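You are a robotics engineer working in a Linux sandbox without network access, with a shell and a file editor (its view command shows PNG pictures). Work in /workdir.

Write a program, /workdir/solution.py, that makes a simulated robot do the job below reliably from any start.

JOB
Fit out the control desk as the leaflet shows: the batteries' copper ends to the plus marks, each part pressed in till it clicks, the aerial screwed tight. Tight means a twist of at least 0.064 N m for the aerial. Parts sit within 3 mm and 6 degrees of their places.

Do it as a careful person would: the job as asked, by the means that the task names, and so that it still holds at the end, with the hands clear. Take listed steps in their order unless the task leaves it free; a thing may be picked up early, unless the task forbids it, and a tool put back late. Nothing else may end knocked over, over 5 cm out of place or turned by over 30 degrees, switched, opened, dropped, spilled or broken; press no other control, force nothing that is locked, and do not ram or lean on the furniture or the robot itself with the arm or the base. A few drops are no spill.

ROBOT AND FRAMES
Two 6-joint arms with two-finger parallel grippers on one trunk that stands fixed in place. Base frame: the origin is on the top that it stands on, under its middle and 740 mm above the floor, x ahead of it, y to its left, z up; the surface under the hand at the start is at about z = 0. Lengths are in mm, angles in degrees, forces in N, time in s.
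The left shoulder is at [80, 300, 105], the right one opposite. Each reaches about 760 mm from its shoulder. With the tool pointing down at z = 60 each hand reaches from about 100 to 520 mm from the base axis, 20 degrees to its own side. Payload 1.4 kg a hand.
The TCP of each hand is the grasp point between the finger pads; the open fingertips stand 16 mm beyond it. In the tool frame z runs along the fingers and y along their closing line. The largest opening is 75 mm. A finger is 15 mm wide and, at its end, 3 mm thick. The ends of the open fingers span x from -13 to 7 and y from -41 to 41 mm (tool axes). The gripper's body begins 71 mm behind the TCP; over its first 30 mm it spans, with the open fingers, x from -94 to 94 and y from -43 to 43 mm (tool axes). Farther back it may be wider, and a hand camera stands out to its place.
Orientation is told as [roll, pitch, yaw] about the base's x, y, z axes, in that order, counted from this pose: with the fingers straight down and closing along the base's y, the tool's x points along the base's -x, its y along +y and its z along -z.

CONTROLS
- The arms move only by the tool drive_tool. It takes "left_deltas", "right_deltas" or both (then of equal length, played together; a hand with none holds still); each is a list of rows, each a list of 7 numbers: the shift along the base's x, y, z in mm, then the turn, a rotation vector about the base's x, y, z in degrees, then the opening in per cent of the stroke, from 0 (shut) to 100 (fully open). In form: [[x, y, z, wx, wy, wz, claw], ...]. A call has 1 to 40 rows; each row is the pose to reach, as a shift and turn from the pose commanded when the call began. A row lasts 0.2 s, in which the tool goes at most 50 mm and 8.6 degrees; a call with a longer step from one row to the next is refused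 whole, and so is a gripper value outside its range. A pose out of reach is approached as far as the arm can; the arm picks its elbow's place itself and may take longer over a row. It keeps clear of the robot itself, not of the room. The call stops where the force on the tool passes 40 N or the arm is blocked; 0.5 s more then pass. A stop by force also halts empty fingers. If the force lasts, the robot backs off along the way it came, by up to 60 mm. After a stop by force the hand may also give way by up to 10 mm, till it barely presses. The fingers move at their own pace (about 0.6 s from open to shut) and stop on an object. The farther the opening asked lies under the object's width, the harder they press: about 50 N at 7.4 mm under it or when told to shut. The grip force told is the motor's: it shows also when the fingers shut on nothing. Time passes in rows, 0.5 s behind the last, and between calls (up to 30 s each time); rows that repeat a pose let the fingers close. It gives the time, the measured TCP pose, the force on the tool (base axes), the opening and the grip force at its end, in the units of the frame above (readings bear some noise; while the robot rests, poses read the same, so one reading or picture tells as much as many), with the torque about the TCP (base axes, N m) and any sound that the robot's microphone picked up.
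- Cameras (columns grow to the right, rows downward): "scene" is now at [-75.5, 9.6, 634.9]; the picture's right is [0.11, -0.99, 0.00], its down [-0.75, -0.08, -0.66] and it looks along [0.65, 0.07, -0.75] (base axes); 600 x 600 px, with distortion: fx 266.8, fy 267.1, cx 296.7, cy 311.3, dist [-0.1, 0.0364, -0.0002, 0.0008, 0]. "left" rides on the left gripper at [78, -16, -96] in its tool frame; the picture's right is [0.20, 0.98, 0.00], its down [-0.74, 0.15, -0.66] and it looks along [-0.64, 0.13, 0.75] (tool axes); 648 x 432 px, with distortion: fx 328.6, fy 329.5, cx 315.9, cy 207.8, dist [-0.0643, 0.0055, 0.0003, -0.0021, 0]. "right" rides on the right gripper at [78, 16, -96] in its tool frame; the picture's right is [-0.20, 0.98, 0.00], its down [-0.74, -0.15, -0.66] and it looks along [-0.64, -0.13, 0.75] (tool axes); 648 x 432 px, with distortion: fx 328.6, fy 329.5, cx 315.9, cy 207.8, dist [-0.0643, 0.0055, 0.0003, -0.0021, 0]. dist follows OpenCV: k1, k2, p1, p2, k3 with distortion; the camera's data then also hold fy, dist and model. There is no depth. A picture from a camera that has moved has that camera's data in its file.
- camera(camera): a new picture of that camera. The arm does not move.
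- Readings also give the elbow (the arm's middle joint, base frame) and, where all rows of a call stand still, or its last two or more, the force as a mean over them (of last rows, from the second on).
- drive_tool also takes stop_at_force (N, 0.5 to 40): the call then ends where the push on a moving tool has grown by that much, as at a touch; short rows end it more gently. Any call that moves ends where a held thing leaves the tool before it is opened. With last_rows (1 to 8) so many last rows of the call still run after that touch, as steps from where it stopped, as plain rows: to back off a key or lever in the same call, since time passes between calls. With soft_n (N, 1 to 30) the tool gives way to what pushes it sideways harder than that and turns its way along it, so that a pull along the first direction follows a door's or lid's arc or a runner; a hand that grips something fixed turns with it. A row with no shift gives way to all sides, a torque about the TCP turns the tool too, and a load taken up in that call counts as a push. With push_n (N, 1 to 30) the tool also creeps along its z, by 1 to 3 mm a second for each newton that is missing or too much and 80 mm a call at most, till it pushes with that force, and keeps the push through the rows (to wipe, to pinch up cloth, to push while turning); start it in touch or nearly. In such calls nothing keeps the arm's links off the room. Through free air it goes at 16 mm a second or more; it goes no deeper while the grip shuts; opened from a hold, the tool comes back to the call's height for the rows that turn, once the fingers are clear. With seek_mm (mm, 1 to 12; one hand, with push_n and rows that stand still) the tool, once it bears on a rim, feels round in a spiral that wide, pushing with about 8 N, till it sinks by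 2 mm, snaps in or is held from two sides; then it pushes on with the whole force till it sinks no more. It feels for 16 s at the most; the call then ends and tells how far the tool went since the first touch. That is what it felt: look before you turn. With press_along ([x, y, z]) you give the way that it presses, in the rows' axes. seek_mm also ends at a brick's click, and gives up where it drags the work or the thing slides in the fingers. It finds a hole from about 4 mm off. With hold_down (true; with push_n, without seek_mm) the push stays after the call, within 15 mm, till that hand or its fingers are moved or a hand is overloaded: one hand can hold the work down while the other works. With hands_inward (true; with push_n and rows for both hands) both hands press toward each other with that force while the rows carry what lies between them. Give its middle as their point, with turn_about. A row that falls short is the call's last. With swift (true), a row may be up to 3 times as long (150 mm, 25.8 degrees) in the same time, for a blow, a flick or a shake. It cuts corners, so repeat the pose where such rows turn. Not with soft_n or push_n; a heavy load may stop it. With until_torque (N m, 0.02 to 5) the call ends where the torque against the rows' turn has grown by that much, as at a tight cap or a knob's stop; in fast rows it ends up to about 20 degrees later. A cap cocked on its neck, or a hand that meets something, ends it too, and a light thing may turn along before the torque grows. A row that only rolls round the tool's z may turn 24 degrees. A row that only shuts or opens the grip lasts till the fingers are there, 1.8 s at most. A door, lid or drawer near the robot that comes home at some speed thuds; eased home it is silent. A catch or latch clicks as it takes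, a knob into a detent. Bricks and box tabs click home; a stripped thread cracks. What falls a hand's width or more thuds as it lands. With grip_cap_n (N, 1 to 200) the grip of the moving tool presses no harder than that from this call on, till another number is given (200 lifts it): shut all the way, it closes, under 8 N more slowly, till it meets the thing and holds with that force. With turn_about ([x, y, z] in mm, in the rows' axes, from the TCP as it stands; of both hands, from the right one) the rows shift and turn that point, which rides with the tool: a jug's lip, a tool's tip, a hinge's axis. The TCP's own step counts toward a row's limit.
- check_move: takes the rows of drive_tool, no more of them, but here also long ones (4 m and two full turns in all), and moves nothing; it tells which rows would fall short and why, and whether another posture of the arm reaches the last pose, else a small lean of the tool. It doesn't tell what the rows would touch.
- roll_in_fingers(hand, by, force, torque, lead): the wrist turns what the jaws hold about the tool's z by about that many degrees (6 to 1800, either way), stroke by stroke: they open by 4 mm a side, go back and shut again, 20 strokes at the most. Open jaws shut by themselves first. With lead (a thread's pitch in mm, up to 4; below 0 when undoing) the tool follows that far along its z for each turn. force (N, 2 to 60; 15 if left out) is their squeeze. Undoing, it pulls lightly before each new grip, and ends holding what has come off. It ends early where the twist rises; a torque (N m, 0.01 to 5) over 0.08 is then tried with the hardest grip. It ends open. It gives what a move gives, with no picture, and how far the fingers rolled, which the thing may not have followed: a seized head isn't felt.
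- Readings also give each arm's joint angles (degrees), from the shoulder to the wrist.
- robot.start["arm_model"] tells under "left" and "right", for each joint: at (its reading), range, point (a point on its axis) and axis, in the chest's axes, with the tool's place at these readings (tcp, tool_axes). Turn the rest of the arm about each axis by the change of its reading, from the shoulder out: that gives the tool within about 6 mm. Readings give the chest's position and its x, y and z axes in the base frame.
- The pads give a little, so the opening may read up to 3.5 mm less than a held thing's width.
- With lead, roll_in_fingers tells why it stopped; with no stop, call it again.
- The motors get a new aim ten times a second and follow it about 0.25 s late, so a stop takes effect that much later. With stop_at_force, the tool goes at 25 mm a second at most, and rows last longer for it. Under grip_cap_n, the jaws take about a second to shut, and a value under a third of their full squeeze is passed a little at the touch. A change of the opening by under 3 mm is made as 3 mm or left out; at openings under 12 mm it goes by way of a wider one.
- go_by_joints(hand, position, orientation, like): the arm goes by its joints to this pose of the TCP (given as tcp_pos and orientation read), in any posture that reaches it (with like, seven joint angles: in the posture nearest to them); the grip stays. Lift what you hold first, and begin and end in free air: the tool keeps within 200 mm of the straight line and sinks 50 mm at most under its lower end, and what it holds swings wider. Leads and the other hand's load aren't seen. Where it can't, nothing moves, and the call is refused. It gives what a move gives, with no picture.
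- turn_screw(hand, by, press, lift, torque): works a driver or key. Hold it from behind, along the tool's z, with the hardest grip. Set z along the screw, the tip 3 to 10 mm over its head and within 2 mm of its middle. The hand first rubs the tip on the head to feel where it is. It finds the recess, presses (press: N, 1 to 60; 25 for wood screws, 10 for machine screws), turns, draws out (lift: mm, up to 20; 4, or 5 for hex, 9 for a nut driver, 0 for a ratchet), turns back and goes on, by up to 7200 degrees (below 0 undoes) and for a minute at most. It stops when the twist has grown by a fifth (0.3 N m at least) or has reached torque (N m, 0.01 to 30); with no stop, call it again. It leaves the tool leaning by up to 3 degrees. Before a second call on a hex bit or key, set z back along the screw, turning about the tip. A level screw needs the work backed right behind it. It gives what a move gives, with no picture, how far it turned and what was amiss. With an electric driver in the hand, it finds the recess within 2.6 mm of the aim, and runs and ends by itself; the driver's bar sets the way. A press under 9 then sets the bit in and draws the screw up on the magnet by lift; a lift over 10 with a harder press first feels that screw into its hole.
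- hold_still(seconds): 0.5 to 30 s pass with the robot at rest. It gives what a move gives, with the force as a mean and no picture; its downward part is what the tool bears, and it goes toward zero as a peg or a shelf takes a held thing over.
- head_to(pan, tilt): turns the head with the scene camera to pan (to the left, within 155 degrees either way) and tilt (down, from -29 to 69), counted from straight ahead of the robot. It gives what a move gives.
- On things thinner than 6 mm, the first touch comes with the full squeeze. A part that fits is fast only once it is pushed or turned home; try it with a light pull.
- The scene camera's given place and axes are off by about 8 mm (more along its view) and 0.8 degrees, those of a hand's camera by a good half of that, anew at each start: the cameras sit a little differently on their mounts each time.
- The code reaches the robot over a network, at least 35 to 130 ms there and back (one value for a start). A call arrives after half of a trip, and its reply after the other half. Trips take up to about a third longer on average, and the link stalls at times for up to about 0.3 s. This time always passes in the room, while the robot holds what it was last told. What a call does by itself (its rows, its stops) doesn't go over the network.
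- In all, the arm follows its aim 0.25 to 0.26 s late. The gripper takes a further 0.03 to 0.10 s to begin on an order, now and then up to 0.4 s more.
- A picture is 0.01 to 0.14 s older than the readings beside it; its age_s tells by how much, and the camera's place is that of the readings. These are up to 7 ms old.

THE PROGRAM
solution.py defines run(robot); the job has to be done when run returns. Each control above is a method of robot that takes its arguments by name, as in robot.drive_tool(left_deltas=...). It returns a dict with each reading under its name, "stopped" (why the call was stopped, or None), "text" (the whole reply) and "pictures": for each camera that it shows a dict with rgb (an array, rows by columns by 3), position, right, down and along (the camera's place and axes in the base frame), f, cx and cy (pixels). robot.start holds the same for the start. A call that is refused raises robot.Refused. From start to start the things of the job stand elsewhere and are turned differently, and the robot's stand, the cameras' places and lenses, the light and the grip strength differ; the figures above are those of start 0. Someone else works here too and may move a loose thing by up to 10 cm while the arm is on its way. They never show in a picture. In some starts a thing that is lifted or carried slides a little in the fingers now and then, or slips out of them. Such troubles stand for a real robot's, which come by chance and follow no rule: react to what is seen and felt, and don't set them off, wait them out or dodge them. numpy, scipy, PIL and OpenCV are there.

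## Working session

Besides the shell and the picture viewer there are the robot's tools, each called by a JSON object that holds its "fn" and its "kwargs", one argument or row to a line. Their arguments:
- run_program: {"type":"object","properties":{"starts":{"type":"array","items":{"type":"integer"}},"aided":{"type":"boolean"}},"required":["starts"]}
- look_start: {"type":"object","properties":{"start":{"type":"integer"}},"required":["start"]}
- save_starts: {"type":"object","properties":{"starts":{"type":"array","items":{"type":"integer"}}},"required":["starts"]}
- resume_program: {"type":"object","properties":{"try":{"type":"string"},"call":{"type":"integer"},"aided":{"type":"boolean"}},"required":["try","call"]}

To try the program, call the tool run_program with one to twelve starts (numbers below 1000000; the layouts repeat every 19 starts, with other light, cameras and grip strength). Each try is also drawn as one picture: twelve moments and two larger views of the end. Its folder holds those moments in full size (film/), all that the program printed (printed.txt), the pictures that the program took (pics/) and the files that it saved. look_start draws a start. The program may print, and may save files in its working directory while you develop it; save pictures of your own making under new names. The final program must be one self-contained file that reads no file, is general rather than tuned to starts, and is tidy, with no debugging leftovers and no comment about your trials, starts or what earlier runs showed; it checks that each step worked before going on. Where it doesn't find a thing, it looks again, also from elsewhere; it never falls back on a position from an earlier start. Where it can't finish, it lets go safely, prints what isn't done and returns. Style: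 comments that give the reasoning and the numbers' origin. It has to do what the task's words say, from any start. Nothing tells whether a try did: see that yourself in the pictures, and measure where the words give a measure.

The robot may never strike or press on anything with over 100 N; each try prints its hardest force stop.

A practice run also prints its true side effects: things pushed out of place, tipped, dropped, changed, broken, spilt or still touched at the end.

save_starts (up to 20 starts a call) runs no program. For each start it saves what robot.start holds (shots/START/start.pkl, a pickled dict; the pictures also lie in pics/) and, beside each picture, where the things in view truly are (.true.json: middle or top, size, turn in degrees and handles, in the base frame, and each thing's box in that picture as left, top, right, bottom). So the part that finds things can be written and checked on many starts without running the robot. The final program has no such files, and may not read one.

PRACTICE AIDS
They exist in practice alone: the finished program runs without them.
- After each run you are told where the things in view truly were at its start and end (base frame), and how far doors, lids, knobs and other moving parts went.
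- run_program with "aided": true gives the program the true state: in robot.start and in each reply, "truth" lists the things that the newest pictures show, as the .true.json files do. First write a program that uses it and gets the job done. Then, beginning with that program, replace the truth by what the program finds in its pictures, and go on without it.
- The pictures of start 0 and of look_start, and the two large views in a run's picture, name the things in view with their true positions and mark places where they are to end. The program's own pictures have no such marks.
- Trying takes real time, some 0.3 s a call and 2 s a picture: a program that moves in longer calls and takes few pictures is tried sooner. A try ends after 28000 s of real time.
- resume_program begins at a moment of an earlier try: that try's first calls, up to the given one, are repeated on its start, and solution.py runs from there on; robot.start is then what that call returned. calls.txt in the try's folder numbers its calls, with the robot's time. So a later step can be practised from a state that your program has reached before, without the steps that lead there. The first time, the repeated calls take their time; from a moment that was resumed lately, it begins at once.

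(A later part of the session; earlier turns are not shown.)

```bash
cd /workdir; cat src/80_job.py; cat src/55_arm.py
```

```text
# ---------------------------------------------------------------------------
# The job
# ---------------------------------------------------------------------------

ATTEMPTS = 16  # as many moves as one seat may take


class Job(Screwer):
    def prepare(self):
        """Calibrates both arms and looks round. Tells whether that worked."""
        waiting = list(self.arms)
        for _ in range(3):
            try:
                while waiting:
                    self.calibrate(waiting[0])
                    del waiting[0]
                self.survey(KINDS, 14)
                self.bench.surveyed = True
                log("SURVEY", self.bench.plus, [int(self.bench.wanting(kind)) for kind in KINDS], self.bench.board[:2, 3], heading(self.bench.board[:2, 0]))  #DEV
                return True
            except (Setback, self.robot.Refused) as setback:
                print(f"Looking round: {setback}")
                with suppress(Setback, self.robot.Refused):
                    self.find_desk_again()
        return False

    def step(self, seat):
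        """One move toward filling the seat, from whatever the state of things is."""
        bench = self.bench
        if bench.desk_in_doubt:
            self.find_desk_again()
        for arm in self.arms:
            self.feel_load(arm)
            if arm.load is not None:
                self.set_down(arm)
        if seat.filled:
            return self.tighten(seat) if seat.kind is AERIAL else self.press_home(seat)
        if bench.wanting(seat.kind, SURE):
            self.survey([seat.kind], 5)
        plan = best_plan(bench, self.arms, seat)
        if plan is None:
            bench.failures.clear()
            if bench.loose(seat.kind):
                bench.leeway = min(bench.leeway + 1.5, 4.5)
            for thing in bench.loose(seat.kind):
                bench.doubt(thing)
            raise Setback(f"no {seat.kind.name} is found that can be taken")
        log("PLAN", seat.kind.name, plan.thing.place, plan.arm.hand, plan.hold, plan.cost, plan.stopover is not None)  #DEV
        try:
            self.take(plan)
            if plan.stopover is None:
                self.fit_in(plan.arm, seat, self.put_on if seat.kind is AERIAL else self.press_in)
            else:
                self.set_down(plan.arm, plan.stopover)
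        except Setback as setback:
            bench.mishaps[plan.hold] += 3 if isinstance(setback, OutOfReach) else 12
            raise

    def fill(self, seat):
        """Goes on till the seat's part is home, or till the attempts are used up."""
        self.bench.leeway, self.bench.mishaps, attempts = 0.0, np.zeros(len(seat.kind.holds)), 0
        while not seat.home and attempts < ATTEMPTS:
            attempts += 1
            try:
                self.step(seat)
            except (Setback, self.robot.Refused) as setback:
                log("SETBACK", setback)  #DEV
                print(f"{seat.kind.name}: {setback}")
                attempts -= 0.75 * isinstance(setback, OutOfReach)  # nothing has been moved for such a try
                for arm in self.arms:
                    self.withdraw(arm)
        return seat.home

    def clear_away(self):
        for arm in self.arms:
            with suppress(Setback, self.robot.Refused):
                if arm.load is not None:
                    self.set_down(arm)
            with suppress(Setback, self.robot.Refused):
                self.park(arm)


def run(robot):
    robot = Spy(robot)  #DEV
    try:
        job = Job(robot)
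    except Setback as setback:
        return print(f"Nothing is fitted: {setback}.")
    if job.prepare():
        for seat in job.bench.seats:  # in the leaflet's order, so none is skipped
            if not job.fill(seat):
                break
    job.clear_away()
    missing = [seat.kind.name for seat in job.bench.seats if not seat.home]
    print("Not fitted: " + ", ".join(missing) if missing else "The desk is fitted out.")
    print("t", robot.t, "cpu %.0f" % _time.process_time(), "pics", robot.pics)  #DEV


# ---------------------------------------------------------------------------
# Moving one arm. Poses handed to an Arm are true ones; it turns them into readings.
# ---------------------------------------------------------------------------

ROW_MM, ROW_DEGREES = 42.0, 8.0  # a little under what one row may do
JOINT_STIFFNESS = np.array([80.0, 140.0, 70.0, 10.0, 10.0, 10.0])  # N m / rad, from pressing on a firm top


def poses_between(start, end, mm, degrees):
    """Evenly spaced poses on the straight way to end, the last being end."""
    step = gap(start, end)
    count = int(max(1, np.ceil(norm(step[:3]) / mm), np.ceil(norm(step[3:]) / degrees)))
    return [nudged(start, step * (k + 1) / count) for k in range(count)]


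def joints_between(hand, start, end):
    """Joint angles on the straight way through joint space, one row apart."""
    probe = forward(hand, np.linspace(start, end, 9))
    turns = np.degrees(Rotation.from_matrix(probe[1:, :3, :3] @ np.swapaxes(probe[:-1, :3, :3], 1, 2)).magnitude())
    rows = 8 * max(norm(np.diff(probe[:, :3, 3], axis=0)).max() / ROW_MM, turns.max() / ROW_DEGREES)
    return np.linspace(start, end, int(np.ceil(max(rows, abs(end - start).max() / 12, 1))) + 1)[1:]


class Setback(Exception):
    """A step didn't work out; the job goes on from whatever is seen next."""


class Stopped(Setback):
    """A call ended before its last row."""


class OutOfReach(Setback):
    pass


class Arm:
    def __init__(self, robot, hand, calibration):
        self.robot, self.hand, self.calibration = robot, hand, calibration
        self.mount, self.balance = nominal_mount(hand), np.ones(3)
        self.opening = OPEN  # as asked for
        self.load = None  # the Thing in the fingers
        self.in_hand = STILL  # its pose in the tool's frame
        self.earlier = []  # the views in which it lay so
        self.sounds = []
        self.note(robot.start)
        self.aim = self.read  # the commanded pose, which the rows count from

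    def listen(self, reply):
        self.sounds += [line for line in reply.get("text", "").splitlines() if line.startswith("heard")]
        return reply

    @property
    def clicked(self):
        return any(word in sound for sound in self.sounds for word in ("snap", "click"))

    def note(self, reply):
        self.read = shift(*reply[self.hand + "_tcp_pos"])
        turn = Rotation.from_euler("xyz", reply[self.hand + "_orientation"], degrees=True)
        self.read[:3, :3] = turn.as_matrix() @ TOOL_DOWN[:3, :3]
        self.q = solve(self.hand, self.read)
        self.width = reply[self.hand + "_gripper_width"]
        self.force, self.moment = np.array(reply[self.hand + "_wrist_force"]), np.array(reply[self.hand + "_moment"])

    @property
    def tool(self):
        return self.calibration.tool(self.hand, self.q)

    def reading_for(self, tool):
        reading = forward(self.hand, self.calibration.joints(self.hand, tool))
        if not np.isfinite(reading).all():
            raise OutOfReach("a pose is out of reach")
        return reading

    def spheres(self, opening=0.0):
        """The hand and what it holds, in the tool's frame."""
        own = hand_spheres(self.hand, max(self.width, opening))
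        return own if self.load is None else np.r_[own, carried(self.in_hand, self.load.kind.spheres)]

    def rows(self, aims):
        return [[*map(float, gap(self.aim, aim)), 100 * self.opening / OPEN] for aim in aims]

    def play(self, aims, opening=None, **options):
        """Drives through the aims, one a row. The fingers go to a new opening half way."""
        aims = [pose for a, b in zip([self.aim, *aims], aims) for pose in poses_between(a, b, 48.0, 8.4)]
        kept = len(aims) // 2
        while len(aims):
            rows = self.rows(aims[:40])
            if opening is not None and kept < len(rows):
                self.opening = float(np.clip(opening, 0, OPEN))
                rows[max(kept, 0):] = self.rows(aims[max(kept, 0):40])
            # A rotation vector wraps round at half a turn, so a call ends before that.
            count = next((k for k, row in enumerate(rows) if norm(row[3:6]) > 170), len(rows))
            reply = self.listen(self.robot.drive_tool(**{self.hand + "_deltas": rows[:count]}, **options))
            self.note(reply)
            self.aim, aims, kept = aims[count - 1], aims[count:], kept - count
            if reply["stopped"]:
                self.aim = self.read
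                raise Stopped(reply["stopped"])
            if "out of reach" in reply["text"]:
                self.aim = self.read
                raise OutOfReach("the arm fell short of a pose")

    def along(self, route):
        """The aims along a route of read joint angles."""
        route = [solve(self.hand, self.aim), *route]
        return forward(self.hand, np.concatenate([joints_between(self.hand, a, b) for a, b in zip(route, route[1:])]))

    def follow(self, route, opening=None):
        """Drives through free air."""
        self.play(self.along(route), opening)
        mm, degrees = apart(self.aim, self.read)
        if mm > 6 or degrees > 2.5:  # more than friction explains: an earlier stop has moved the commanded pose
            self.aim = self.read

    def allows(self, aims):
        """Whether the robot itself would go through these aims. It only has to be asked near its own body."""
        if own_clearance(self.hand, solve(self.hand, np.array(aims))).min() > 45:
            return True
        return "short" not in self.listen(self.robot.check_move(**{self.hand + "_deltas": self.rows(aims)}))["text"]

    def can_pass(self, route, tools):
        """Whether it would follow the route and then go through these poses."""
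        aims = self.along(route)
        return self.allows([*aims[::-1][::len(aims) // 30 + 1][::-1], *self.reading_for(tools)])

    def straight(self, tool, mm=12.0):
        self.play(poses_between(self.aim, self.reading_for(tool), mm, 5.0))

    def rise(self, height, mm=7.0):
        """Goes straight up, and tells whether the hand did rise. A part that holds it down would drag the desk along."""
        start = self.tool
        with suppress(Stopped):
            self.straight(shift(z=height) @ start, mm)
        return (self.tool - start)[2, 3] > 0.5 * height - 3

    def ease(self, tool, steps):
        """Goes to the pose in a few short calls. Friction leaves the hand a millimetre or two
        off its command, so each call also makes up for most of the last one's miss."""
        start, way = self.read, gap(self.read, self.reading_for(tool))
        for done in range(steps):
            miss = gap(self.read, nudged(start, way * done / steps))
            self.play(poses_between(self.aim, nudged(self.aim, way / steps + 0.7 * miss), 6.0, 3.0))
        log("    ease miss", gap(self.tool, tool))  #DEV

    def lower(self, most):
        """Goes straight down in short steps until the hand no longer follows. Friction alone can hold back one step, but not two."""
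        heights = [np.inf, self.read[2, 3]]
        for _ in np.arange(0, most, 2.5):
            self.play([shift(z=-2.5) @ self.aim])
            heights.append(self.read[2, 3])
            if heights[-3] - heights[-1] < 2.0:
                break

    def pushing(self, aim, force):
        """The command that makes the soft joints push the held part, or the fingertips, straight down while the hand stays at aim."""
        q = solve(self.hand, aim)
        tools = forward(self.hand, q + np.r_[np.zeros((1, 6)), 0.1 * np.eye(6)])
        point = [TIP * UP] if self.load is None else apply(self.in_hand, [self.load.kind.middle])
        heights = apply(tools, point)[:, 0, 2]
        levers = np.degrees(heights[0] - heights[1:]) / 0.1 / 1000  # m
        return forward(self.hand, np.clip(q + np.degrees(force * levers / JOINT_STIFFNESS), JOINT_MIN + 1, JOINT_MAX - 1))

    def grip(self, opening, **options):
        self.play([self.aim], opening, **options)

    def view(self, picture, tool=None):
        tool = self.tool if tool is None else tool
        view = View(picture, tool @ self.mount, self.balance)
        cover_hand(view, tool, self.width)
        return view

    def look(self):
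        return self.view(self.listen(self.robot.camera(camera=self.hand))["pictures"][self.hand])


class Push:
    """A downward push, from where the arm has been lined up."""

    def __init__(self, arm):
        self.arm, self.rest, self.force = arm, arm.aim, 0.0

    def to(self, force):
        arm = self.arm
        self.rest = shift(z=arm.read[2, 3] - self.rest[2, 3]) @ self.rest  # it follows the part as that sinks
        aims = [arm.aim]
        for step in np.linspace(self.force, force, max(4, int(abs(force - self.force) / 5) + 2))[1:]:
            aims += poses_between(aims[-1], arm.pushing(self.rest, step), 25.0, ROW_DEGREES)
        if force > self.force and not arm.allows(aims):
            raise OutOfReach("the arm can't push there")
        self.force = force
        arm.play(aims[1:] + aims[-1:])

    def release(self):
        """The links bend under a hard push, so the height at rest is only read under a light one."""
        if self.force > 8:
            self.to(2.0)
        self.to(0.0)
```

```bash
cd /workdir; cat src/75_handling.py; cat src/65_planning.py
```

```text
# ---------------------------------------------------------------------------
# Taking a part and setting it down
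# ---------------------------------------------------------------------------

LEEWAY = 2.7  # mm and degrees by which a plan's margins may shrink while it is carried out


class Handler(Surveyor):
    @contextmanager
    def trying(self, arm, tool):
        """What goes wrong at this tool pose counts against it in later plans."""
        try:
            yield
        except Setback as setback:
            self.bench.failures.append((arm.hand, tool, np.inf if isinstance(setback, OutOfReach) else 25.0))
            raise

    def reach(self, arm, tools, opening=None):
        """Goes through free air to the first of these poses, if the others can be reached from there."""
        q = self.bench.calibration.joints(arm.hand, tools)
        if joint_room(q).min() < 0:
            raise OutOfReach("a pose is out of reach")
        self.park(self.other(arm))
        route = self.route(arm, q[0], opening or 0.0)
        if not arm.can_pass(route, tools[1:]):
            raise OutOfReach("the arm can't get that close to itself")
        self.carry(arm, route, opening)

    def hover(self, plan):
        """Looks at the thing from just short of the grasp, and gives the grasp as it then is."""
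        bench, arm, thing, tool = self.bench, plan.arm, plan.thing, plan.tool
        kind = thing.kind
        for _ in range(3):
            self.reach(arm, way_in(tool, plan.back)[[3, 0, 4]], plan.width + 2 * SLACK)
            view = arm.look()
            bench.absorb(view)
            keep("hover", view=view, kind=kind.name, pose=thing.pose, width=arm.width, tool=arm.tool)  #DEV
            if thing not in bench.things or thing.view is not view:
                bench.doubt(thing)
                raise Setback(f"the {kind.name} isn't as it was last seen")
            tools = thing.pose @ kind.twins @ inverse(plan.in_hand)
            changes = np.array([apart(tool, each) for each in tools])
            costs = tool_costs(bench, arm, thing, tools, plan.in_hand, plan.width, LEEWAY) + 0.1 * changes[:, 1]
            log("   hover", kind.name, thing.place, "moved", changes[costs.argmin()], "cost", costs.min(), "score", thing.score, "rise", thing.rise)  #DEV
            if costs.min() > plan.cost + 40:
                raise Setback(f"there is no room to take the {kind.name} that way")
            tool = tools[costs.argmin()]
            if (changes[costs.argmin()] < (15, 20)).all():
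                break
        return tool

    def close_in(self, arm, tool, back):
        """Goes from a hover to the grasp."""
        arm.straight(tool @ shift(*back))
        arm.straight(tool @ shift(*0.55 * back))
        arm.ease(tool, 3)
        if apart(arm.tool, tool)[0] > 4.5:
            arm.straight(tool @ shift(*back))
            raise Setback("the fingers met something on their way")

    def take(self, plan):
        arm, thing = plan.arm, plan.thing
        with self.trying(arm, plan.tool):
            tool = self.hover(plan)
            tool = shift(z=thing.rise) @ tool
            self.bench.doubt(thing)  # till it is seen in the fingers
            self.close_in(arm, tool, plan.back)
            arm.grip(0)
            if abs(arm.width - plan.width + 1.5) > 4:  # the pads give by up to 3.5 mm
                self.leave(arm, max(arm.width, plan.width), plan.back)
                raise Setback(f"the fingers missed the {thing.kind.name}")
            # The pads centre the part and square it, so only a miss along them or about their closing line lasts.
            miss = gap(plan.in_hand, inverse(arm.tool) @ tool @ plan.in_hand)
            arm.load, arm.in_hand = thing, nudged(plan.in_hand, miss * [1, 0, 1, 0, 1, 0])
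            arm.earlier = []
            if not arm.rise(LIFT):
                self.feel_load(arm)
                self.let_go(arm)
                raise Setback(f"the {thing.kind.name} sticks fast")
            self.check_load(arm, arm.look())

    def check_load(self, arm, view, blockers=()):
        """Finds how the part lies in the fingers, as it may have slid or swung."""
        self.feel_load(arm)
        kind, in_tool = arm.load.kind, copy.copy(view)
        in_tool.pose, in_tool.blockers = arm.mount, [(solids, inverse(arm.tool) @ pose) for solids, pose in blockers]
        in_hand, score, moved = find_in_hand(in_tool, kind, arm.in_hand, arm.earlier)
        log("   load", gap(arm.in_hand, in_hand), "support", score, "w", arm.width, "moved" * moved)  #DEV
        keep("load", view=view, kind=kind.name, pose=arm.tool @ in_hand, width=arm.width, tool=arm.tool)  #DEV
        if score < 0.05:
            raise Setback(f"the {kind.name} isn't seen in the fingers")
        arm.in_hand, arm.load.pose = in_hand, arm.tool @ in_hand
        arm.earlier = [in_tool] if moved else [*arm.earlier, in_tool]

    def withdraw(self, arm):
        """Takes a low hand straight up out of whatever it was doing."""
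        with suppress(Setback):
            if arm.tool[2, 3] - self.bench.ground().height(arm.tool[:3, 3]) < DESK_HEIGHT + 40:
                arm.rise(LIFT)

    def leave(self, arm, width, back):
        """Opens just enough for a part of this width, and backs off."""
        tool = arm.tool
        arm.play([arm.read])  # a command beyond what the hand touches would make it leap once it is free
        arm.grip(width + 2 * SLACK)
        arm.straight(tool @ shift(*back), 9.0)

    def let_go(self, arm):
        thing, arm.load = arm.load, None
        thing.pose = arm.tool @ arm.in_hand
        self.leave(arm, arm.width + 1.5, back_off(thing.kind, arm.in_hand))

    def has_room(self, arm, pose):
        """Whether the hand can bring the part, as it lies in the fingers, to this pose."""
        return tool_costs(self.bench, arm, arm.load, (pose @ inverse(arm.in_hand))[None], arm.in_hand, arm.width, LEEWAY)[0] < np.inf

    def best_pose(self, arm, poses, leeway, swings=(0,)):
        """Of these poses and their twins, the one to which the hand can best bring the part; None if there is none.

        swings: by how much the part may come to lean there, about the fingers' closing line.
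        """
        poses = (poses[:, None] @ arm.load.kind.twins).reshape(-1, 4, 4)
        for swing in swings if len(poses) else ():
            tools = poses @ inverse(slide(0, 0, swing) @ arm.in_hand)
            costs = tool_costs(self.bench, arm, arm.load, tools, arm.in_hand, arm.width, leeway)
            if costs.min() < np.inf:
                return tools[costs.argmin()] @ arm.in_hand
        return None

    def set_down(self, arm, planned=None):
        """Puts the held part on the ground: at the planned pose if that can be done, else wherever there is room."""
        thing = arm.load
        # Even the standing aerial rights itself from twice such a lean.
        pose = None if planned is None else self.best_pose(arm, planned[None], LEEWAY / 2, either_way(0, 3.5, 7))
        as_planned = planned is None or pose is not None
        # A part that has swung in the fingers may have to be put down as it hangs, and settle by itself.
        hanging = TOOL_DOWN @ arm.in_hand
        hanging[:3, 3] -= apply(hanging, [thing.kind.middle])[0]
        hanging[2, 3] += 6 - apply(hanging, thing.kind.shape.corners)[:, 2].min()
        for rest in [*thing.kind.steady, hanging]:
            if pose is None:
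                pose = self.best_pose(arm, free_placements(self.bench, thing, rest, 6), LEEWAY / 2, either_way(0, 7))
        if pose is None:
            raise Setback(f"there is nowhere to set the {thing.kind.name} down")
        tool = pose @ inverse(arm.in_hand)
        with self.trying(arm, tool):
            self.reach(arm, shift(z=[LIFT, 0]) @ tool)
            with suppress(Setback):  # a part that can't be made out in the fingers has to be put down all the more
                self.check_load(arm, arm.look())
            self.feel_load(arm)
            if self.has_room(arm, pose):
                tool = pose @ inverse(arm.in_hand)
            arm.straight(shift(z=8 + max(self.bench.ground().lift(thing.kind, tool @ arm.in_hand), 0)) @ tool, 8.0)
            arm.lower(24)
            log("   down", gap(pose, arm.tool @ arm.in_hand), "as planned" * as_planned)  #DEV
            self.let_go(arm)
        thing.pose, thing.range = settled(thing.kind, thing.pose, self.bench.ground()), np.inf
        self.bench.absorb(arm.look())
        if not as_planned:
            raise Setback(f"the {thing.kind.name} couldn't be set down as planned")


# ---------------------------------------------------------------------------
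# Planning: routes through joint space, grasps, and where to set a part down to take it anew
# ---------------------------------------------------------------------------

PARKED = {hand: np.array([25.0 * side, -20.0, 65.0, 75.0, 0.0, 0.0]) for hand, side in SIDE.items()}
ROUTE_MARGIN = 25.0  # the arm trails its command and cuts corners
HOVER = 45.0  # from this far back along the fingers the camera has the part in full view
LIFT = 35.0
SLACK = 4.0  # each finger passes a part by this much
REGRASP = 60.0  # what setting a part down and taking it again costs, in the units of tool_costs


def other_hand(hand):
    return "right" if hand == "left" else "left"


def room_at(arm, q, spheres, boxes):
    """The clearance of the arm at each of a stack of read joint angles."""
    own = carried(arm.calibration.tool(arm.hand, q), spheres)
    return np.minimum(clearance(np.concatenate([own, link_spheres(arm.hand, q)], -2), boxes), own_clearance(arm.hand, q) + 5)


def find_route(arm, goal, boxes, opening=0.0):
    """The cheapest way to the goal, straight or by way of lifted postures."""
    hand, spheres, ends = arm.hand, arm.spheres(opening), np.array([arm.q, goal])
    nodes = [*ends]
    for q in ends:
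        tool = forward(hand, q)
        inward = unit((BASE[hand] - tool[:3, 3]) * [1, 1, 0])
        nodes += [solve(hand, shift(*(up * UP + back * inward)) @ tool) for up, back in ((35, 0), (80, 10), (130, 60), (60, -60))]
        nodes.append(np.r_[np.clip(q[0], -50, 50), PARKED[hand][1:5], q[5]])
    nodes = np.array([np.clip(q, JOINT_MIN + 2, JOINT_MAX - 2) for q in nodes if np.isfinite(q).all()])
    end_room, end_places = room_at(arm, ends, spheres, boxes), forward(hand, ends)[:, :3, 3]

    def leg_cost(a, b):
        rows = len(joints_between(hand, a, b))
        q = np.linspace(a, b, 2 * rows + 1)[1:]
        # Near its two ends the route can't have more room than they have.
        away = norm(forward(hand, q)[:, None, :3, 3] - end_places)
        wanted = np.minimum(ROUTE_MARGIN, (end_room + 0.4 * away).min(1))
        room = room_at(arm, q, spheres, boxes)
        if room.min() < min(end_room.min(), 3) - 3:
            return np.inf
        needed = np.minimum(wanted - 2, 0.4 * wanted)
        return rows + 1 + 0.4 * np.maximum(wanted - room, 0).sum() + 20 * np.maximum(needed - room, 0).sum()

    cost, before, waiting = np.r_[0.0, np.full(len(nodes) - 1, np.inf)], {}, set(range(len(nodes)))
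    while 1 in waiting:
        here = min(waiting, key=lambda k: cost[k])
        if cost[here] == np.inf:
            raise Setback(f"no clear way for the {hand} arm")
        waiting.remove(here)
        for there in sorted(waiting):
            if 1 in waiting and cost[here] + 2 < min(cost[there], cost[1]):
                through = cost[here] + leg_cost(nodes[here], nodes[there])
                if through < cost[there]:
                    cost[there], before[there] = through, here
    route = [1]
    while before[route[0]]:
        route.insert(0, before[route[0]])
    return nodes[route]


def back_off(kind, in_hand):
    """The shift, in the tool's frame, that takes the open fingers clear of a part that lies so between them.

    They go back along themselves. From the top of the aerial the wrist can't rise that far, so they leave it sideways.
    """
    skin = apply(in_hand, kind.skin)
    depth = TIP - np.where(abs(skin[..., 0]) < 12, skin[..., 2], TIP).min(-1)[..., None]
    return np.where(depth > 50, (-28.0, 0.0, -15.0), -np.maximum(depth + 14, HOVER) * UP)


def way_in(tools, back):
    """The poses that the hand passes between a grasp and the hover before it, and the one to which it lifts the part."""
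    steps = shift(*np.moveaxis(back[..., None] * [0, 0.27, 0.58, 1], -2, 0))
    return np.concatenate([tools[..., None, :, :] @ steps, shift(z=[LIFT]) @ tools[..., None, :, :]], -3)


def tool_costs(bench, arm, thing, tools, in_hand, widths, leeway=0.0):
    """What speaks against taking or leaving the thing at each of a stack of tool poses; inf where it can't be done.

    Once a move is under way, a leeway (mm and degrees) keeps small changes from undoing its plan.
    """
    hand, shape, leeway = arm.hand, tools.shape[:-2], leeway + bench.leeway
    tools, widths = tools.reshape(-1, 4, 4), np.broadcast_to(widths, shape).ravel()
    backs = np.broadcast_to(back_off(thing.kind, in_hand), shape + (3,)).reshape(-1, 3)
    lean = angle_between(tools[:, :3, 2], -UP)
    costs = np.where(lean < 62 + 2 * leeway, 0.15 * lean, np.inf)
    for _, failed, extra in [failure for failure in bench.failures if failure[0] == hand]:
        costs[(norm(tools[:, :3, 3] - failed[:3, 3]) < 12) & (norm(tools[:, :3, :3] - failed[:3, :3]).max(-1) < 0.1)] += extra
    chosen = np.flatnonzero(costs < np.inf)
    stops = way_in(tools[chosen], backs[chosen])
    q = arm.calibration.joints(hand, stops)
    spare, own = joint_room(q).min(1), np.nan_to_num(own_clearance(hand, q).min(1))
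    costs[chosen] += np.where((spare > 3 - leeway) & (own > -8 - leeway), np.maximum(15 - spare, 0) + 1.5 * np.maximum(20 - own, 0), np.inf)
    costs[chosen] += 0.01 * abs(np.nan_to_num(q[:, 0, 5])) + 0.05 * np.maximum(norm(tools[chosen, :3, 3] - BASE[hand]) - 380, 0)
    groups = (bench.floor(), placed(bench.desk, DESK_BULK),
              bench.clutter(thing) + arm_boxes(other_hand(hand), PARKED[other_hand(hand)]))
    for width in np.unique(widths):
        live = (widths[chosen] == width) & (costs[chosen] < np.inf)
        spheres = np.concatenate([carried(stops[live], hand_spheres(hand, width + 2 * SLACK)), link_spheres(hand, q[live])], -2)
        for boxes, plenty, passed in zip(groups, (4, 6, 12), (1, 5, 5)):  # leaving never brings the ground nearer
            room = clearance(spheres[:, :passed], boxes, plenty).min(1)
            costs[chosen[live]] += np.where(room > 0.7 - leeway, 40 * (1 - room / plenty) ** 2, np.inf)
    return costs.reshape(shape)


def hold_costs(bench, arms, thing, poses, holds=None):
    """For the thing at each of the poses, each hand and each hold: the least cost over its twins, and that tool pose."""
    kind = thing.kind
    tools = poses[:, None, None] @ kind.twins[None, None] @ kind.holds[None, :, None]
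    costs = np.full((len(poses), len(arms), *tools.shape[1:3]), np.inf)
    for side, arm in enumerate(arms):
        for_arm = slice(None) if holds is None else holds[side]
        if len(kind.holds[for_arm]):
            costs[:, side][:, for_arm] = tool_costs(bench, arm, thing, tools[:, for_arm], inverse(kind.holds[for_arm, None]),
                                                    kind.widths[for_arm, None])
    costs += (bench.mishaps + 10 * (np.arange(len(kind.holds)) >= kind.fitting))[:, None]  # the spare holds are less firm
    return costs.min(-1), np.take_along_axis(tools[:, None], costs.argmin(-1)[..., None, None, None], 3)[:, :, :, 0]


def free_placements(bench, thing, rest, count):
    """Poses for the thing on level ground with room round it, at some spread places."""
    kind = thing.kind
    x, y = grid(np.arange(-230, 131, 15.0), np.arange(-285, 286, 15.0))
    spots = apply(bench.board, np.c_[x, y, np.zeros(len(x))])
    spots[:, 2] = Ground((bench.board, BOARD_HALF)).height(spots)
    size = norm(apply(rest, kind.shape.corners)[:, :2]).max() + 4
    probes = np.c_[spots[:, :2], np.full(len(x), BOARD_TOP + 2), np.full(len(x), size)][:, None]
    room = clearance(probes, placed(bench.desk, DESK_BULK) + bench.clutter(thing), 70)
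    even = (abs((abs(np.c_[x, y]) - BOARD_HALF).max(1)) > size) & (clearance(probes, placed(bench.board, PEGS)) > 8)
    cramped = np.maximum(220 - norm(spots[:, None] - [*BASE.values(), (0, 0, 0)]).min(1), 0)  # by the robot's own body
    merit = np.where(even & (room > 12), room - 0.15 * norm(spots - (290, 0, 0)) - 0.6 * cramped, -np.inf)
    chosen = []
    while len(chosen) < count and merit.max() > -np.inf:
        chosen.append(spots[merit.argmax()])
        merit[norm(spots - chosen[-1]) < 100] = -np.inf
    alike = np.sum((rest @ kind.twins @ inverse(rest))[:, 2, 2] > 0.9999)  # turns about the vertical that change nothing
    return np.array([shift(*spot) @ rot_z(yaw) @ rest for spot in chosen for yaw in np.arange(0, 360 / alike, 30)]).reshape(-1, 4, 4)


def turning_room(bench, arm, seat, in_hand):
    """The aerial's poses along the longest clockwise turn, in steps of 8 degrees, that the hand can make with it."""
    poses = seat.local @ rot_z(np.arange(360, -361, -8.0))
    q = arm.calibration.joints(arm.hand, bench.desk @ poses @ inverse(in_hand))
    clear = joint_room(q) > 6
    if clear.any():
        idle = other_hand(arm.hand)
        boxes = bench.obstacles(seat) + arm_boxes(idle, PARKED[idle])
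        clear[clear] = room_at(arm, q[clear], hand_spheres(arm.hand, 24), boxes) > 12
    runs = np.cumsum(~clear)
    return poses[clear & (runs == np.bincount(runs, clear).argmax())]


def fit_costs(bench, arms, thing, seat):
    """For each hand and hold, what speaks against fitting the thing so."""
    kind, pose = thing.kind, bench.desk @ seat.local
    costs = hold_costs(bench, arms, thing, pose[None])[0][0]
    # From low down the camera can't tell where the socket is.
    costs += 3 * np.maximum(angle_between((kind.holds @ nominal_mount("left"))[:, :3, 3] + seat.local[2, 3] * UP, UP) - 60, 0)
    costs[:, kind.fitting:] = np.inf
    return costs


class Plan:
    """How to take a thing, and where to put it: on the ground, or in its seat if stopover is None."""

    def __init__(self, cost, thing, arm, hold, tool, stopover=None):
        self.cost, self.thing, self.arm, self.hold, self.tool, self.stopover = cost, thing, arm, hold, tool, stopover
        self.in_hand, self.width = inverse(thing.kind.holds[hold]), thing.kind.widths[hold]
        self.back = back_off(thing.kind, self.in_hand)


def plan_move(bench, arms, thing, seat, stops):
    """The first move of the cheapest chain of grasps that ends with the thing in its seat, setting it down at most stops times."""
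    take, tools = (each[0] for each in hold_costs(bench, arms, thing, thing.pose[None]))
    fit_in = fit_costs(bench, arms, thing, seat)
    onward, choice = fit_in, np.full(fit_in.shape, -1)
    if stops and take.min() < np.inf:
        stopovers = np.concatenate([free_placements(bench, thing, rest, 2 + stops * 2) for rest in thing.kind.steady[:stops]])
        # With one stop only the holds that are good at one end or the other matter.
        useful = (take < take.min() + 30) | (fit_in < fit_in.min() + 20) if stops == 1 else None
        there = hold_costs(bench, arms, thing, stopovers, useful)[0]
        for _ in range(2 * stops - 1 if len(stopovers) else 0):
            via = there + REGRASP + (there + onward).min((1, 2))[:, None, None]
            onward, choice = np.minimum(fit_in, via.min(0)), np.where(fit_in <= via.min(0), -1, via.argmin(0))
    total = take + onward
    best = np.unravel_index(total.argmin(), total.shape)
    return Plan(total[best], thing, arms[best[0]], best[1], tools[best], stopovers[choice[best]] if choice[best] >= 0 else None)


def best_plan(bench, arms, seat):
    """The simplest good plan for any loose part that suits the seat."""
    plans = []
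    for stops, good_enough in enumerate((85, 200, np.inf)):
        for thing in bench.loose(seat.kind):
            plans.append(plan_move(bench, arms, thing, seat, stops))
            if stops and plans[-1].cost < good_enough:
                break
        best = min(plans, key=lambda plan: plan.cost, default=None)
        if best is not None and best.cost < good_enough:
            return best
    return None
```

```bash
cd /workdir; cat src/47_parts.py; cat src/60_bench.py; cat src/45_desk.py | head -80
```

```text
# ---------------------------------------------------------------------------
# The parts. Each has its own frame, with z up as it sits on the desk. Outlines were
# fitted to hand-camera pictures from several sides; they are true to about 0.2 mm.
# ---------------------------------------------------------------------------

STILL = np.eye(4)
PAD_X = -1.0  # the middle of the pads near the tips


def grasp(point, yaw, tilt, reach):
    """The tool's pose on a part, closing on point; the tips end reach beyond it."""
    return shift(*point) @ rot_z(yaw) @ rot_y(tilt) @ TOOL_DOWN @ shift(-PAD_X, 0, reach - TIP)


def grasps(points, yaws, tilts, reaches, width):
    return [(grasp(*choice), width) for choice in itertools.product(points, yaws, tilts, reaches)]


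def endwise(length):
    """The grasps that take a lying part by its top and its foot."""
    return [(shift(z=length / 2) @ rot_x(90) @ tool, width) for tool, width in grasps([(0, 0, 0)], (0, 180), (0,), (4.0,), length)]


def spread_out(points, spacing):
    """Some of the points, such that none of the others is farther than spacing from one."""
    chosen, distance = [], norm(points - points.mean(0)) + spacing
    while distance.max() > spacing:
        chosen.append(points[distance.argmax()])
        distance = np.minimum(distance, norm(points - chosen[-1])) if len(chosen) > 1 else norm(points - chosen[0])
    return np.array(chosen)


class Kind:
    """What is known of one kind of part.

    solids: the first has the colour that is looked for first. bulk: its boxes, for keeping clear.
    rests: the ways it can lie on level ground, the usual ones first. steady: which of them to set it down in.
    twins: turns that leave it the same for gripping and fitting.
    holds: (tool pose, width) of the grasps with which it can be fitted. spare: those that only serve to move it.
    held: which edges to go by when it is in the fingers, as for a Shape.
    lip: the height of a foot that isn't part of its outline.
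    """

    def __init__(self, name, solids, bulk, rests, twins, holds, spare=(), creases=False, held=None, lip=0.0, steady=(0, 1)):
        self.name, self.bulk, self.twins, self.lip = name, bulk, np.array(twins), lip
        self.shape, self.held, self.colour = Shape(solids, creases), Shape(solids, **{"creases": creases, **(held or {})}), solids[0].colour
        self.mark = np.concatenate([solid.corners for solid in solids if solid.colour == self.colour])
        self.middle = middle_of(self.shape.corners)
        self.centre = np.average([middle_of(solid.corners) for solid in solids], 0, [solid.volume for solid in solids])  # of mass
        self.rests = [rest @ shift(*-self.middle) for rest in rests]
        self.rests = [shift(z=lip - apply(rest, self.shape.corners)[:, 2].min()) @ rest for rest in self.rests]
        self.steady = [rest for order, rest in enumerate(self.rests) if order in steady]
        self.holds, self.widths = (np.array(column) for column in zip(*holds, *spare))
        self.fitting = len(holds)
        self.rims = np.concatenate([solid.samples[::2, 0] for solid in solids])
        self.skin = spread_out(np.concatenate([solid.samples[:, 0] for solid in solids]), 7.0)
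        self.spheres = np.c_[self.skin, np.ones(len(self.skin))]
        self.fill = [(solid.colour, spread_out(0.7 * solid.samples[:, 0] + 0.3 * solid.corners.mean(0), 5.0))
                     for solid in solids]


def lying(solid):
    return Solid(apply(rot_y(90), solid.corners), solid.colour)


ALL_ROUND = rot_z(np.arange(0, 360, 15))
SQUARE = (0, 90, 180, 270)


def either_way(*angles):
    return sorted({sign * angle for angle in angles for sign in (1, -1)}, key=abs)


BATTERY = Kind(
    "battery",
    [lying(lathed([(7.9, 6.8), (23.2, 6.8), (23.7, 6.3)], "copper")), lying(lathed([(-25, 6.3), (-24.5, 6.8), (7.9, 6.8)], "dark"))],
    [drum(rot_y(90), 7, (-25, 25))], [STILL], rot_x([0, 8, -8, 16, -16]),
    grasps([(0, 0, 0)], (0, 180), either_way(0, 12, 24), (4.0,), 14.0),
    spare=grasps([(0, 0, 0)], (90, 270), either_way(0, 20, 40), (3.0,), 50.0)
    + grasps([(-14, 0, 0), (14, 0, 0)], (0, 180), either_way(0, 20, 40), (3.0,), 14.0))
COVER = Kind(
    "battery cover",
    [block((-62, 62), (-42, 42), (6.2, 9), "slate"), block((-21.7, 21.7), (-6.5, 6.5), (9, 21.8), "slate")],
    [box(STILL, (-62, 62), (-42, 42), (0, 9)), box(STILL, (-22, 22), (-6.5, 6.5), (9, 22))], [STILL], rot_z([0, 180]),
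    grasps([(0, 0, 17)], (0, 180), either_way(0, 12, 24), (4.5,), 13.0),
    spare=grasps([(0, 0, 17)], (90, 270), either_way(0, 20, 40), (4.0,), 43.4), creases=True, lip=6.2)
RADIO = Kind(
    "radio module",
    [chamfered((-21.6, 21.6), (-10.6, 10.6), (0, 34), 2.2, 0.7, "blue"), chamfered((-15, -9), (5, 15.1), (0, 33.7), 2.0, 0, "blue")],
    [box(STILL, (-21.6, 21.6), (-10.6, 10.6), (0, 34)), box(STILL, (-15, -9), (10, 15.1), (0, 34))],
    [STILL, rot_x(90), rot_y(-8.4) @ rot_x(-90), rot_y(90), rot_y(-90), rot_x(180)], [STILL],
    grasps([(0, 0, 26)], (90, 270), either_way(0, 18, 35, 45, 55), (6.0,), 43.2)
    + grasps([(0, 0, 17)], (90, 270), either_way(70, 90, 110), (5.0,), 43.2)
    + grasps([(6, 0, 26)], (0,), either_way(0, 15), (8.0,), 21.2) + grasps([(11, 0, 26)], (180,), either_way(0, 15), (8.0,), 21.2),
    creases=True, held={"lid": True})
KNOB = Kind(
    "trim knob",
    [lathed([(3, 11.8), (16.6, 11.8), (19, 10.7)], "green"), lathed([(0, 13.1), (2.4, 13.1), (4, 11.8)], "green")],
    [drum(STILL, 12, (0, 19))], [STILL, rot_x(95), rot_x(180)], ALL_ROUND,
    grasps([(0, 0, 12)], (0,), either_way(0, 15, 30, 45, 55, 90), (6.0,), 23.6), held={"lid": True})
PLUG = Kind(
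    "arming plug",
    [lathed([(17, 7.1), (30, 7.1)], "red"), lathed([(28.5, 7.1), (30.2, 8.8), (34.1, 8.8), (36, 6.7)], "red"),
     lathed([(13, 8.6), (16, 8.6), (17.5, 7.1)], "red"), lathed([(0, 3), (1, 3.9), (13, 3.9)], "gold")],
    [drum(STILL, 8.8, (13, 36)), drum(STILL, 4, (0, 13))], [STILL, rot_x(90.5), rot_x(180)], ALL_ROUND,
    grasps([(0, 0, 32)], (0,), either_way(0, 15, 30), (8.0,), 17.6)
    + grasps([(0, 0, 32)], (0,), either_way(45, 55, 70, 90, 110), (4.5,), 17.6),
    spare=grasps([(0, 0, 15)], (0,), either_way(60, 90, 120), (4.0,), 17.2) + endwise(36.0), held={"lid": True}, steady=(1,))  # upright only in its stand
JOYSTICK = Kind(
    "joystick module",
    [lathed([(44.2, 4), (46.2, 7.9), (53.5, 7.9), (56, 5.4)], "orange"), chamfered((-15.6, 15.6), (-15.6, 15.6), (0, 24.5), 1.5, 0, "dark"),
     lathed([(24.5, 11), (28.5, 8.3), (31, 3.5)], "dark")],
    [box(STILL, (-15.6, 15.6), (-15.6, 15.6), (0, 24.5)), drum(STILL, 8, (24.5, 56))], [STILL, rot_x(90)], rot_z(SQUARE),
    grasps([(0, 0, 23)], (0,), either_way(0, 15), (4.5,), 31.2)
    + grasps([(0, 0, 17)], (0,), either_way(30, 40, 50, 60, 75, 90, 110), (7.0,), 31.2),
    spare=endwise(56.0), held={"creases": True})
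AERIAL = Kind(
    "aerial",
    [lathed([(0, 8.1), (0.9, 8.9), (14, 8.9)], "gold"), lathed([(14, 7), (30.8, 6.9), (35.8, 5)], "dark"),
     lathed([(30.8, 5.05), (88, 3.95), (92, 2.4)], "dark")],
    [drum(STILL, 9, (0, 31)), drum(STILL, 5, (31, 92))], [STILL, rot_x(93.6)], ALL_ROUND,
    grasps([(0, 0, 27)], (0,), (0,), (4.0,), 14.0),  # only from straight above can it be felt onto its stud
    spare=grasps([(0, 0, 25)], (0,), either_way(40, 45, 50, 70, 90), (4.0,), 14.0)
    + grasps([(0, 0, 44)], (0,), either_way(70, 90), (2.5,), 9.6),
    held={"span": (2, np.inf)})  # the shiny nut's foot mirrors the desk
KINDS = (BATTERY, COVER, RADIO, KNOB, PLUG, JOYSTICK, AERIAL)  # in the leaflet's order


class Seat:
    """A part's place on the desk. depth: how far above it the part meets its socket."""

    def __init__(self, kind, place, height, depth):
        self.kind, self.local, self.depth = kind, shift(*place, height), depth
        self.filled = False  # its part is in the socket
        self.home = False  # and has clicked, or is tight
        self.presses = 0  # with the fingertips, without a click


def all_seats():
    return ([Seat(BATTERY, place, -13, 10) for place in CRADLES]
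            + [Seat(COVER, BAY, -6.2, 6.2), Seat(RADIO, RADIO_POCKET, -14, 14), Seat(KNOB, TRIM_SHAFT, 2.5, 11.5),
               Seat(PLUG, KEY_HOLE, -13, 13)]
            + [Seat(JOYSTICK, place, -14, 14) for place in STICK_POCKETS] + [Seat(AERIAL, AERIAL_STUD, 3, 8)])


# ---------------------------------------------------------------------------
# What is known of the bench, kept up to date from every picture
# ---------------------------------------------------------------------------

FOUND = 0.42  # least score of a fit that is believed
SURE = 0.6  # from here on it needs no second look


class Thing:
    """A loose part. Its pose rests on the ground as that is known; in its last picture,
    which the arm's sag had placed a little wrongly, it seemed higher by rise."""

    def __init__(self, kind):
        self.kind, self.pose, self.rise = kind, STILL, 0.0
        self.score, self.view, self.range = 0.0, None, np.inf

    @property
    def place(self):
        return apply(self.pose, [self.kind.middle])[0]

    def update(self, found, ground):
        self.rise = -np.clip(ground.lift(self.kind, found.pose), -6, 6)
        self.pose, self.score, self.view = shift(z=-self.rise) @ found.pose, max(self.score, found.score), found.view
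        self.range = norm(self.place - found.view.eye)


class Bench:
    def __init__(self, picture):
        view = View(picture, None, neutralising(picture["rgb"]))
        board, board_score = board_from_above(view)
        desk, desk_score = desk_from_above(view, board.pose)
        log("scene", desk, board_score, desk_score)  #DEV
        if min(board_score, desk_score) < 0.4:
            raise Setback("the board and the desk aren't in view")
        self.board, self.leaflet = level(board.pose, BOARD_TOP), level(leaflet_from_above(view, board.pose).pose, 0.0)
        self.calibration = Calibration(desk)
        self.seats, self.things = all_seats(), []
        self.outline = DeskOutline(self.seats)
        self.plus = np.zeros(len(CRADLES))
        self.surveyed = self.desk_in_doubt = False
        self.spilled = False  # a part has been lost, so the desk's top has to be searched as well
        self.gone = []  # places near which a part has been lost
        self.failures = []  # (hand, tool pose, extra cost) of grasps and fits that went wrong
        self.mishaps = 0.0  # for each hold on the kind of part in hand, an extra cost for what has gone wrong with it
        self.leeway = 0.0  # by how much all margins have been cut, for a part that can't be taken otherwise

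    @property
    def desk(self):
        return self.calibration.desk

    def move_all(self, change):
        """The calibration has shifted the frame in which everything was placed."""
        self.board, self.leaflet = level(change @ self.board, BOARD_TOP), level(change @ self.leaflet, 0.0)
        for thing in self.things:
            thing.pose = change @ thing.pose

    def fitted(self, without=None):
        return [(seat.kind, self.desk @ seat.local) for seat in self.seats if seat.filled and seat is not without]

    def parts(self, without=None):
        """(kind, pose) of the loose and the fitted parts. without: a Thing or a Seat."""
        return [(thing.kind, thing.pose) for thing in self.things if thing is not without] + self.fitted(without)

    def ground(self):
        bay = self.desk @ shift(*BAY, COVER_TOP if self.outline.bay_covered else BAY_FLOOR)
        return Ground((self.board, BOARD_HALF), *[(self.desk, DESK_HALF), (bay, BAY_HALF)] * self.spilled)

    def floor(self):
        return [TABLE, *placed(self.board, [BOARD_SLAB, *PEGS])]

    def clutter(self, without=None):
        """All that stands on the ground, but for the desk."""
        boxes = [CAMERA_POLE, *BASE_PLATES, *placed(self.board, [STAND_BLOCK, *BESIDE_BOARD]), *placed(self.leaflet, [LEAFLET_SHEET])]
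        boxes += [each for kind, pose in self.parts(without) for each in placed(pose, kind.bulk)]
        return boxes if self.surveyed else [*boxes, UNSEEN]

    def obstacles(self, without=None):
        return [TABLE, *placed(self.board, [BOARD_SLAB]), *placed(self.desk, DESK_BULK), *self.clutter(without)]

    def blockers(self):
        return [(DESK_BODY, self.desk), (STAND_BODY, self.board), (LEAFLET_BODY, self.leaflet)]

    def in_zone(self, points):
        """Which points lie where loose parts can be: on or round the board, and not in a fitted part."""
        inside = (abs(apply(inverse(self.board), points)[:, :2]) < np.add(BOARD_HALF, ZONE_MARGIN)).all(1)
        for kind, pose in self.fitted():
            inside &= norm(points - apply(pose, [kind.middle])) > 11
        return inside

    def loose(self, kind):
        return [thing for thing in self.things if thing.kind is kind]

    def wanting(self, kind, score=0.0):
        """How many parts of this kind are neither fitted nor known this well."""
        return (sum(seat.kind is kind and not seat.filled for seat in self.seats)
                - sum(thing.score >= score for thing in self.loose(kind)))

    def doubt(self, thing):
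        thing.score = min(thing.score, FOUND)

    def lose(self, thing, places):
        self.things.remove(thing)
        self.gone += places

    def mark(self, seat, filled):
        seat.filled, seat.home, seat.presses = filled, False, 0

    def empty(self, seat):
        """The seat's part has to be looked for anew."""
        self.mark(seat, False)
        self.spilled = True
        self.gone.append((self.desk @ seat.local)[:3, 3])

    def read_marks(self, view, desk):
        self.plus += plus_evidence(view, desk)
        for seat, evidence in zip(self.seats, self.plus):
            seat.local = shift(*seat.local[:3, 3]) @ rot_z(0 if evidence > 0 else 180)

    def absorb(self, view):
        """Follows the known things in a hand's picture, and looks for the missing ones."""
        self.follow_fixtures(view)
        for thing in list(self.things):
            self.follow_thing(view, thing)
        for kind in KINDS:
            if self.wanting(kind, SURE) > 0:
                for found in find_loose(view, kind, self.ground(), lambda points: self.in_zone(points) & view.sees(points)):
                    if found.score > FOUND:
                        self.add(kind, found)

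    def follow_fixtures(self, view):
        slight = [3, 3, 1, 0.1, 0.1, 0.5]
        view.blockers = self.blockers()
        board = fit(MAT_OUTLINE, self.board, [view], slight, (10, 6, 3, 2))
        view.blockers = view.blockers[:1]
        leaflet = fit(LEAFLET_OUTLINE, self.leaflet, [view], slight, (10, 6, 3, 2))
        if board.share > 0.5 and board.count > 20:
            self.board = level(board.pose, BOARD_TOP)
        if leaflet.share > 0.5 and leaflet.count > 20:
            self.leaflet = level(leaflet.pose, 0.0)
        view.blockers = self.blockers()

    def follow_thing(self, view, thing):
        kind, skin = thing.kind, apply(thing.pose, thing.kind.skin)
        distance, shown = norm(thing.place - view.eye), view.sees(skin)
        if distance > 330 or shown.mean() < 0.4:
            return
        found = fit_loose(view, kind, thing.pose, 7.0)
        if found.score > FOUND:
            if distance < max(220, thing.range):
                found.score = min(found.score, thing.score)  # following a fit doesn't settle which way round it is
                thing.update(found, self.ground())
            return
        for other, pose in self.parts(thing):
            shown &= ~hidden_by(other.shape.solids, pose, skin, view.eye, 3.0)
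        if shown.mean() > 0.6 and distance < 260:
            log("    doubt", kind.name, thing.place, found.score, colour_match(view, kind, thing.pose))  #DEV
            self.doubt(thing)
            if colour_match(view, kind, thing.pose) < 0.2:
                self.lose(thing, [thing.place])

    def add(self, kind, found):
        place = apply(found.pose, [kind.middle])[0]
        # Two parts can't be in one place; a lying joystick looks a little like a battery.
        rivals = [thing for thing in self.things if norm(thing.place - place) < (22 if thing.kind is kind else 16)]
        if any(thing.score >= found.score for thing in rivals) or not self.in_zone(place[None])[0]:
            return
        log("    found", kind.name, place, "up", found.pose[2, :3], round(found.score, 2), [t.kind.name for t in rivals])  #DEV
        new = next((thing for thing in rivals if thing.kind is kind), Thing(kind))
        new.update(found, self.ground())
        self.things = [thing for thing in self.things if thing not in rivals] + [new]
        if self.wanting(kind) < 0:  # there are no spare parts, so the weakest is a false or a stale one
            self.things.remove(min(self.loose(kind), key=lambda thing: thing.score))


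# ---------------------------------------------------------------------------
# The control desk. Its frame: the middle of its top face, x toward KEY and PITCH,
# y toward the row of sockets. Sizes were measured from hand-camera pictures.
# ---------------------------------------------------------------------------

BOARD_TOP = 9.0
DESK_HEIGHT = 38.0
DESK_TOP = BOARD_TOP + DESK_HEIGHT
DESK_HALF = (117.0, 67.0)
BAY, BAY_HALF, BAY_FLOOR = (0.0, -18.0), (59.0, 39.0), -22.0
COVER_TOP = 2.8
CRADLES = [(x, y) for y in (-1.0, -35.0) for x in (-28.0, 28.0)]
STICK_POCKETS = [(-89.0, -18.0), (89.0, -18.0)]
AERIAL_STUD, RADIO_POCKET, TRIM_SHAFT, KEY_HOLE = (-90.0, 44.0), (-32.0, 44.0), (34.0, 44.0), (88.0, 44.0)
DESK_BLOCKS = [((-117, -59), (-67, 67), 0), ((59, 117), (-67, 67), 0), ((-59, 59), (-67, -57), 0), ((-59, 59), (21, 67), 0),
               ((-59, 59), (-57, 21), BAY_FLOOR)]  # four round the bay and one under it: x, y, top
DESK_BODY = [block(x, y, (2 - DESK_HEIGHT, top - 0.5), "pale") for x, y, top in DESK_BLOCKS]
DESK_BULK = ([box(np.eye(4), x, y, (-DESK_HEIGHT, top)) for x, y, top in DESK_BLOCKS]
             + [drum(shift(*TRIM_SHAFT), 4, (0, 14)), drum(shift(*AERIAL_STUD), 4, (0, 11))])


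class DeskOutline:
    """The desk's rims and printed marks, as far as the parts in its seats leave them in view."""

    def __init__(self, seats=()):
        self.seats = seats
        self.top = Edges.joined(
            [Edges.rectangle((*centre, 0), (16, 16), "darker", 3.0) for centre in STICK_POCKETS]
            + [Edges.rectangle((*RADIO_POCKET, 0), (22, 11), "darker", 3.0),
               Edges.circle((*KEY_HOLE, 0), 9.3, "red", 24),
               Edges.rectangle((0, 0, 0), DESK_HALF, "any", 6.0, 7.0)])
        self.bay = Edges.rectangle((*BAY, 0), BAY_HALF, "darker", 4.0)
        self.marks = Edges.joined([Edges.rectangle((*centre, -21.7), (22.9, 5.86), "darker", 4.0) for centre in CRADLES])

    @property
    def bay_covered(self):
        return any(seat.filled and seat.kind is COVER for seat in self.seats)

    def edges(self, eye):
        edges = self.top
        if not self.bay_covered:
            points = self.marks.points
            at_rim = points + (eye - points) * (-points[:, 2] / (eye[2] - points[:, 2]))[:, None]
            edges = Edges.joined([edges, self.bay, self.marks[(abs(at_rim[:, :2] - BAY) < np.array(BAY_HALF) - 1).all(1)]])
        for seat in self.seats:
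            if seat.filled:
                edges = edges[~hidden_by(seat.kind.shape.solids, seat.local, edges.points, eye, 0.0)]
        return edges


def desk_pose(x, y, yaw):
    return shift(x, y, DESK_TOP) @ rot_z(yaw)


def desk_from_above(view, board):
    """The desk's rough (x, y, yaw) in a wide picture, by its pale top with the bay in it, and a score."""
    def template(local):
        beyond = (abs(local) - DESK_HALF).max(1)
        top = (beyond < 0) & (abs(local - BAY) > BAY_HALF).any(1)
        return np.where(top, 1.0, np.where(beyond < 0, -0.2, -0.7 * (beyond < 16)))

    # The search ends short of the board's far edge, as the leaflet behind it is pale too.
    pose, score = match_plan(view, view.like("pale"), board @ shift(z=DESK_HEIGHT), ((-230, 130), (-310, 310)),
                             template, np.arange(0, 360, 4.0))
    # The outline looks the same turned by half a turn; the rims inside tell the two apart.
    pose = desk_pose(*pose[:2, 3], heading(pose[:2, 0]))
    fits = [fit(DeskOutline(), pose @ rot_z(flip), [view], [10, 10, 0.1, 0.1, 0.1, 4], (3, 2, 1.5)) for flip in (0, 180)]
    pose = max(fits, key=lambda f: f.count).pose
    return np.array([*pose[:2, 3], heading(pose[:2, 0])]), score


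def search_desk(model, view, pose, span, turn):
    """Fits the desk in a hand's picture where it may be off by span mm and turn degrees."""
    points, _, normals, _ = view.edges_of(model, pose)
    points, normals = points[::2] - pose[:3, 3], normals[::2]
    across = np.arange(-span, span + 0.1, 3.0)
    shifts = np.stack(grid(across, across, [-8.0, 0.0, 8.0]), 1)
    field, starts = edge_field(view, 2.5), []
```

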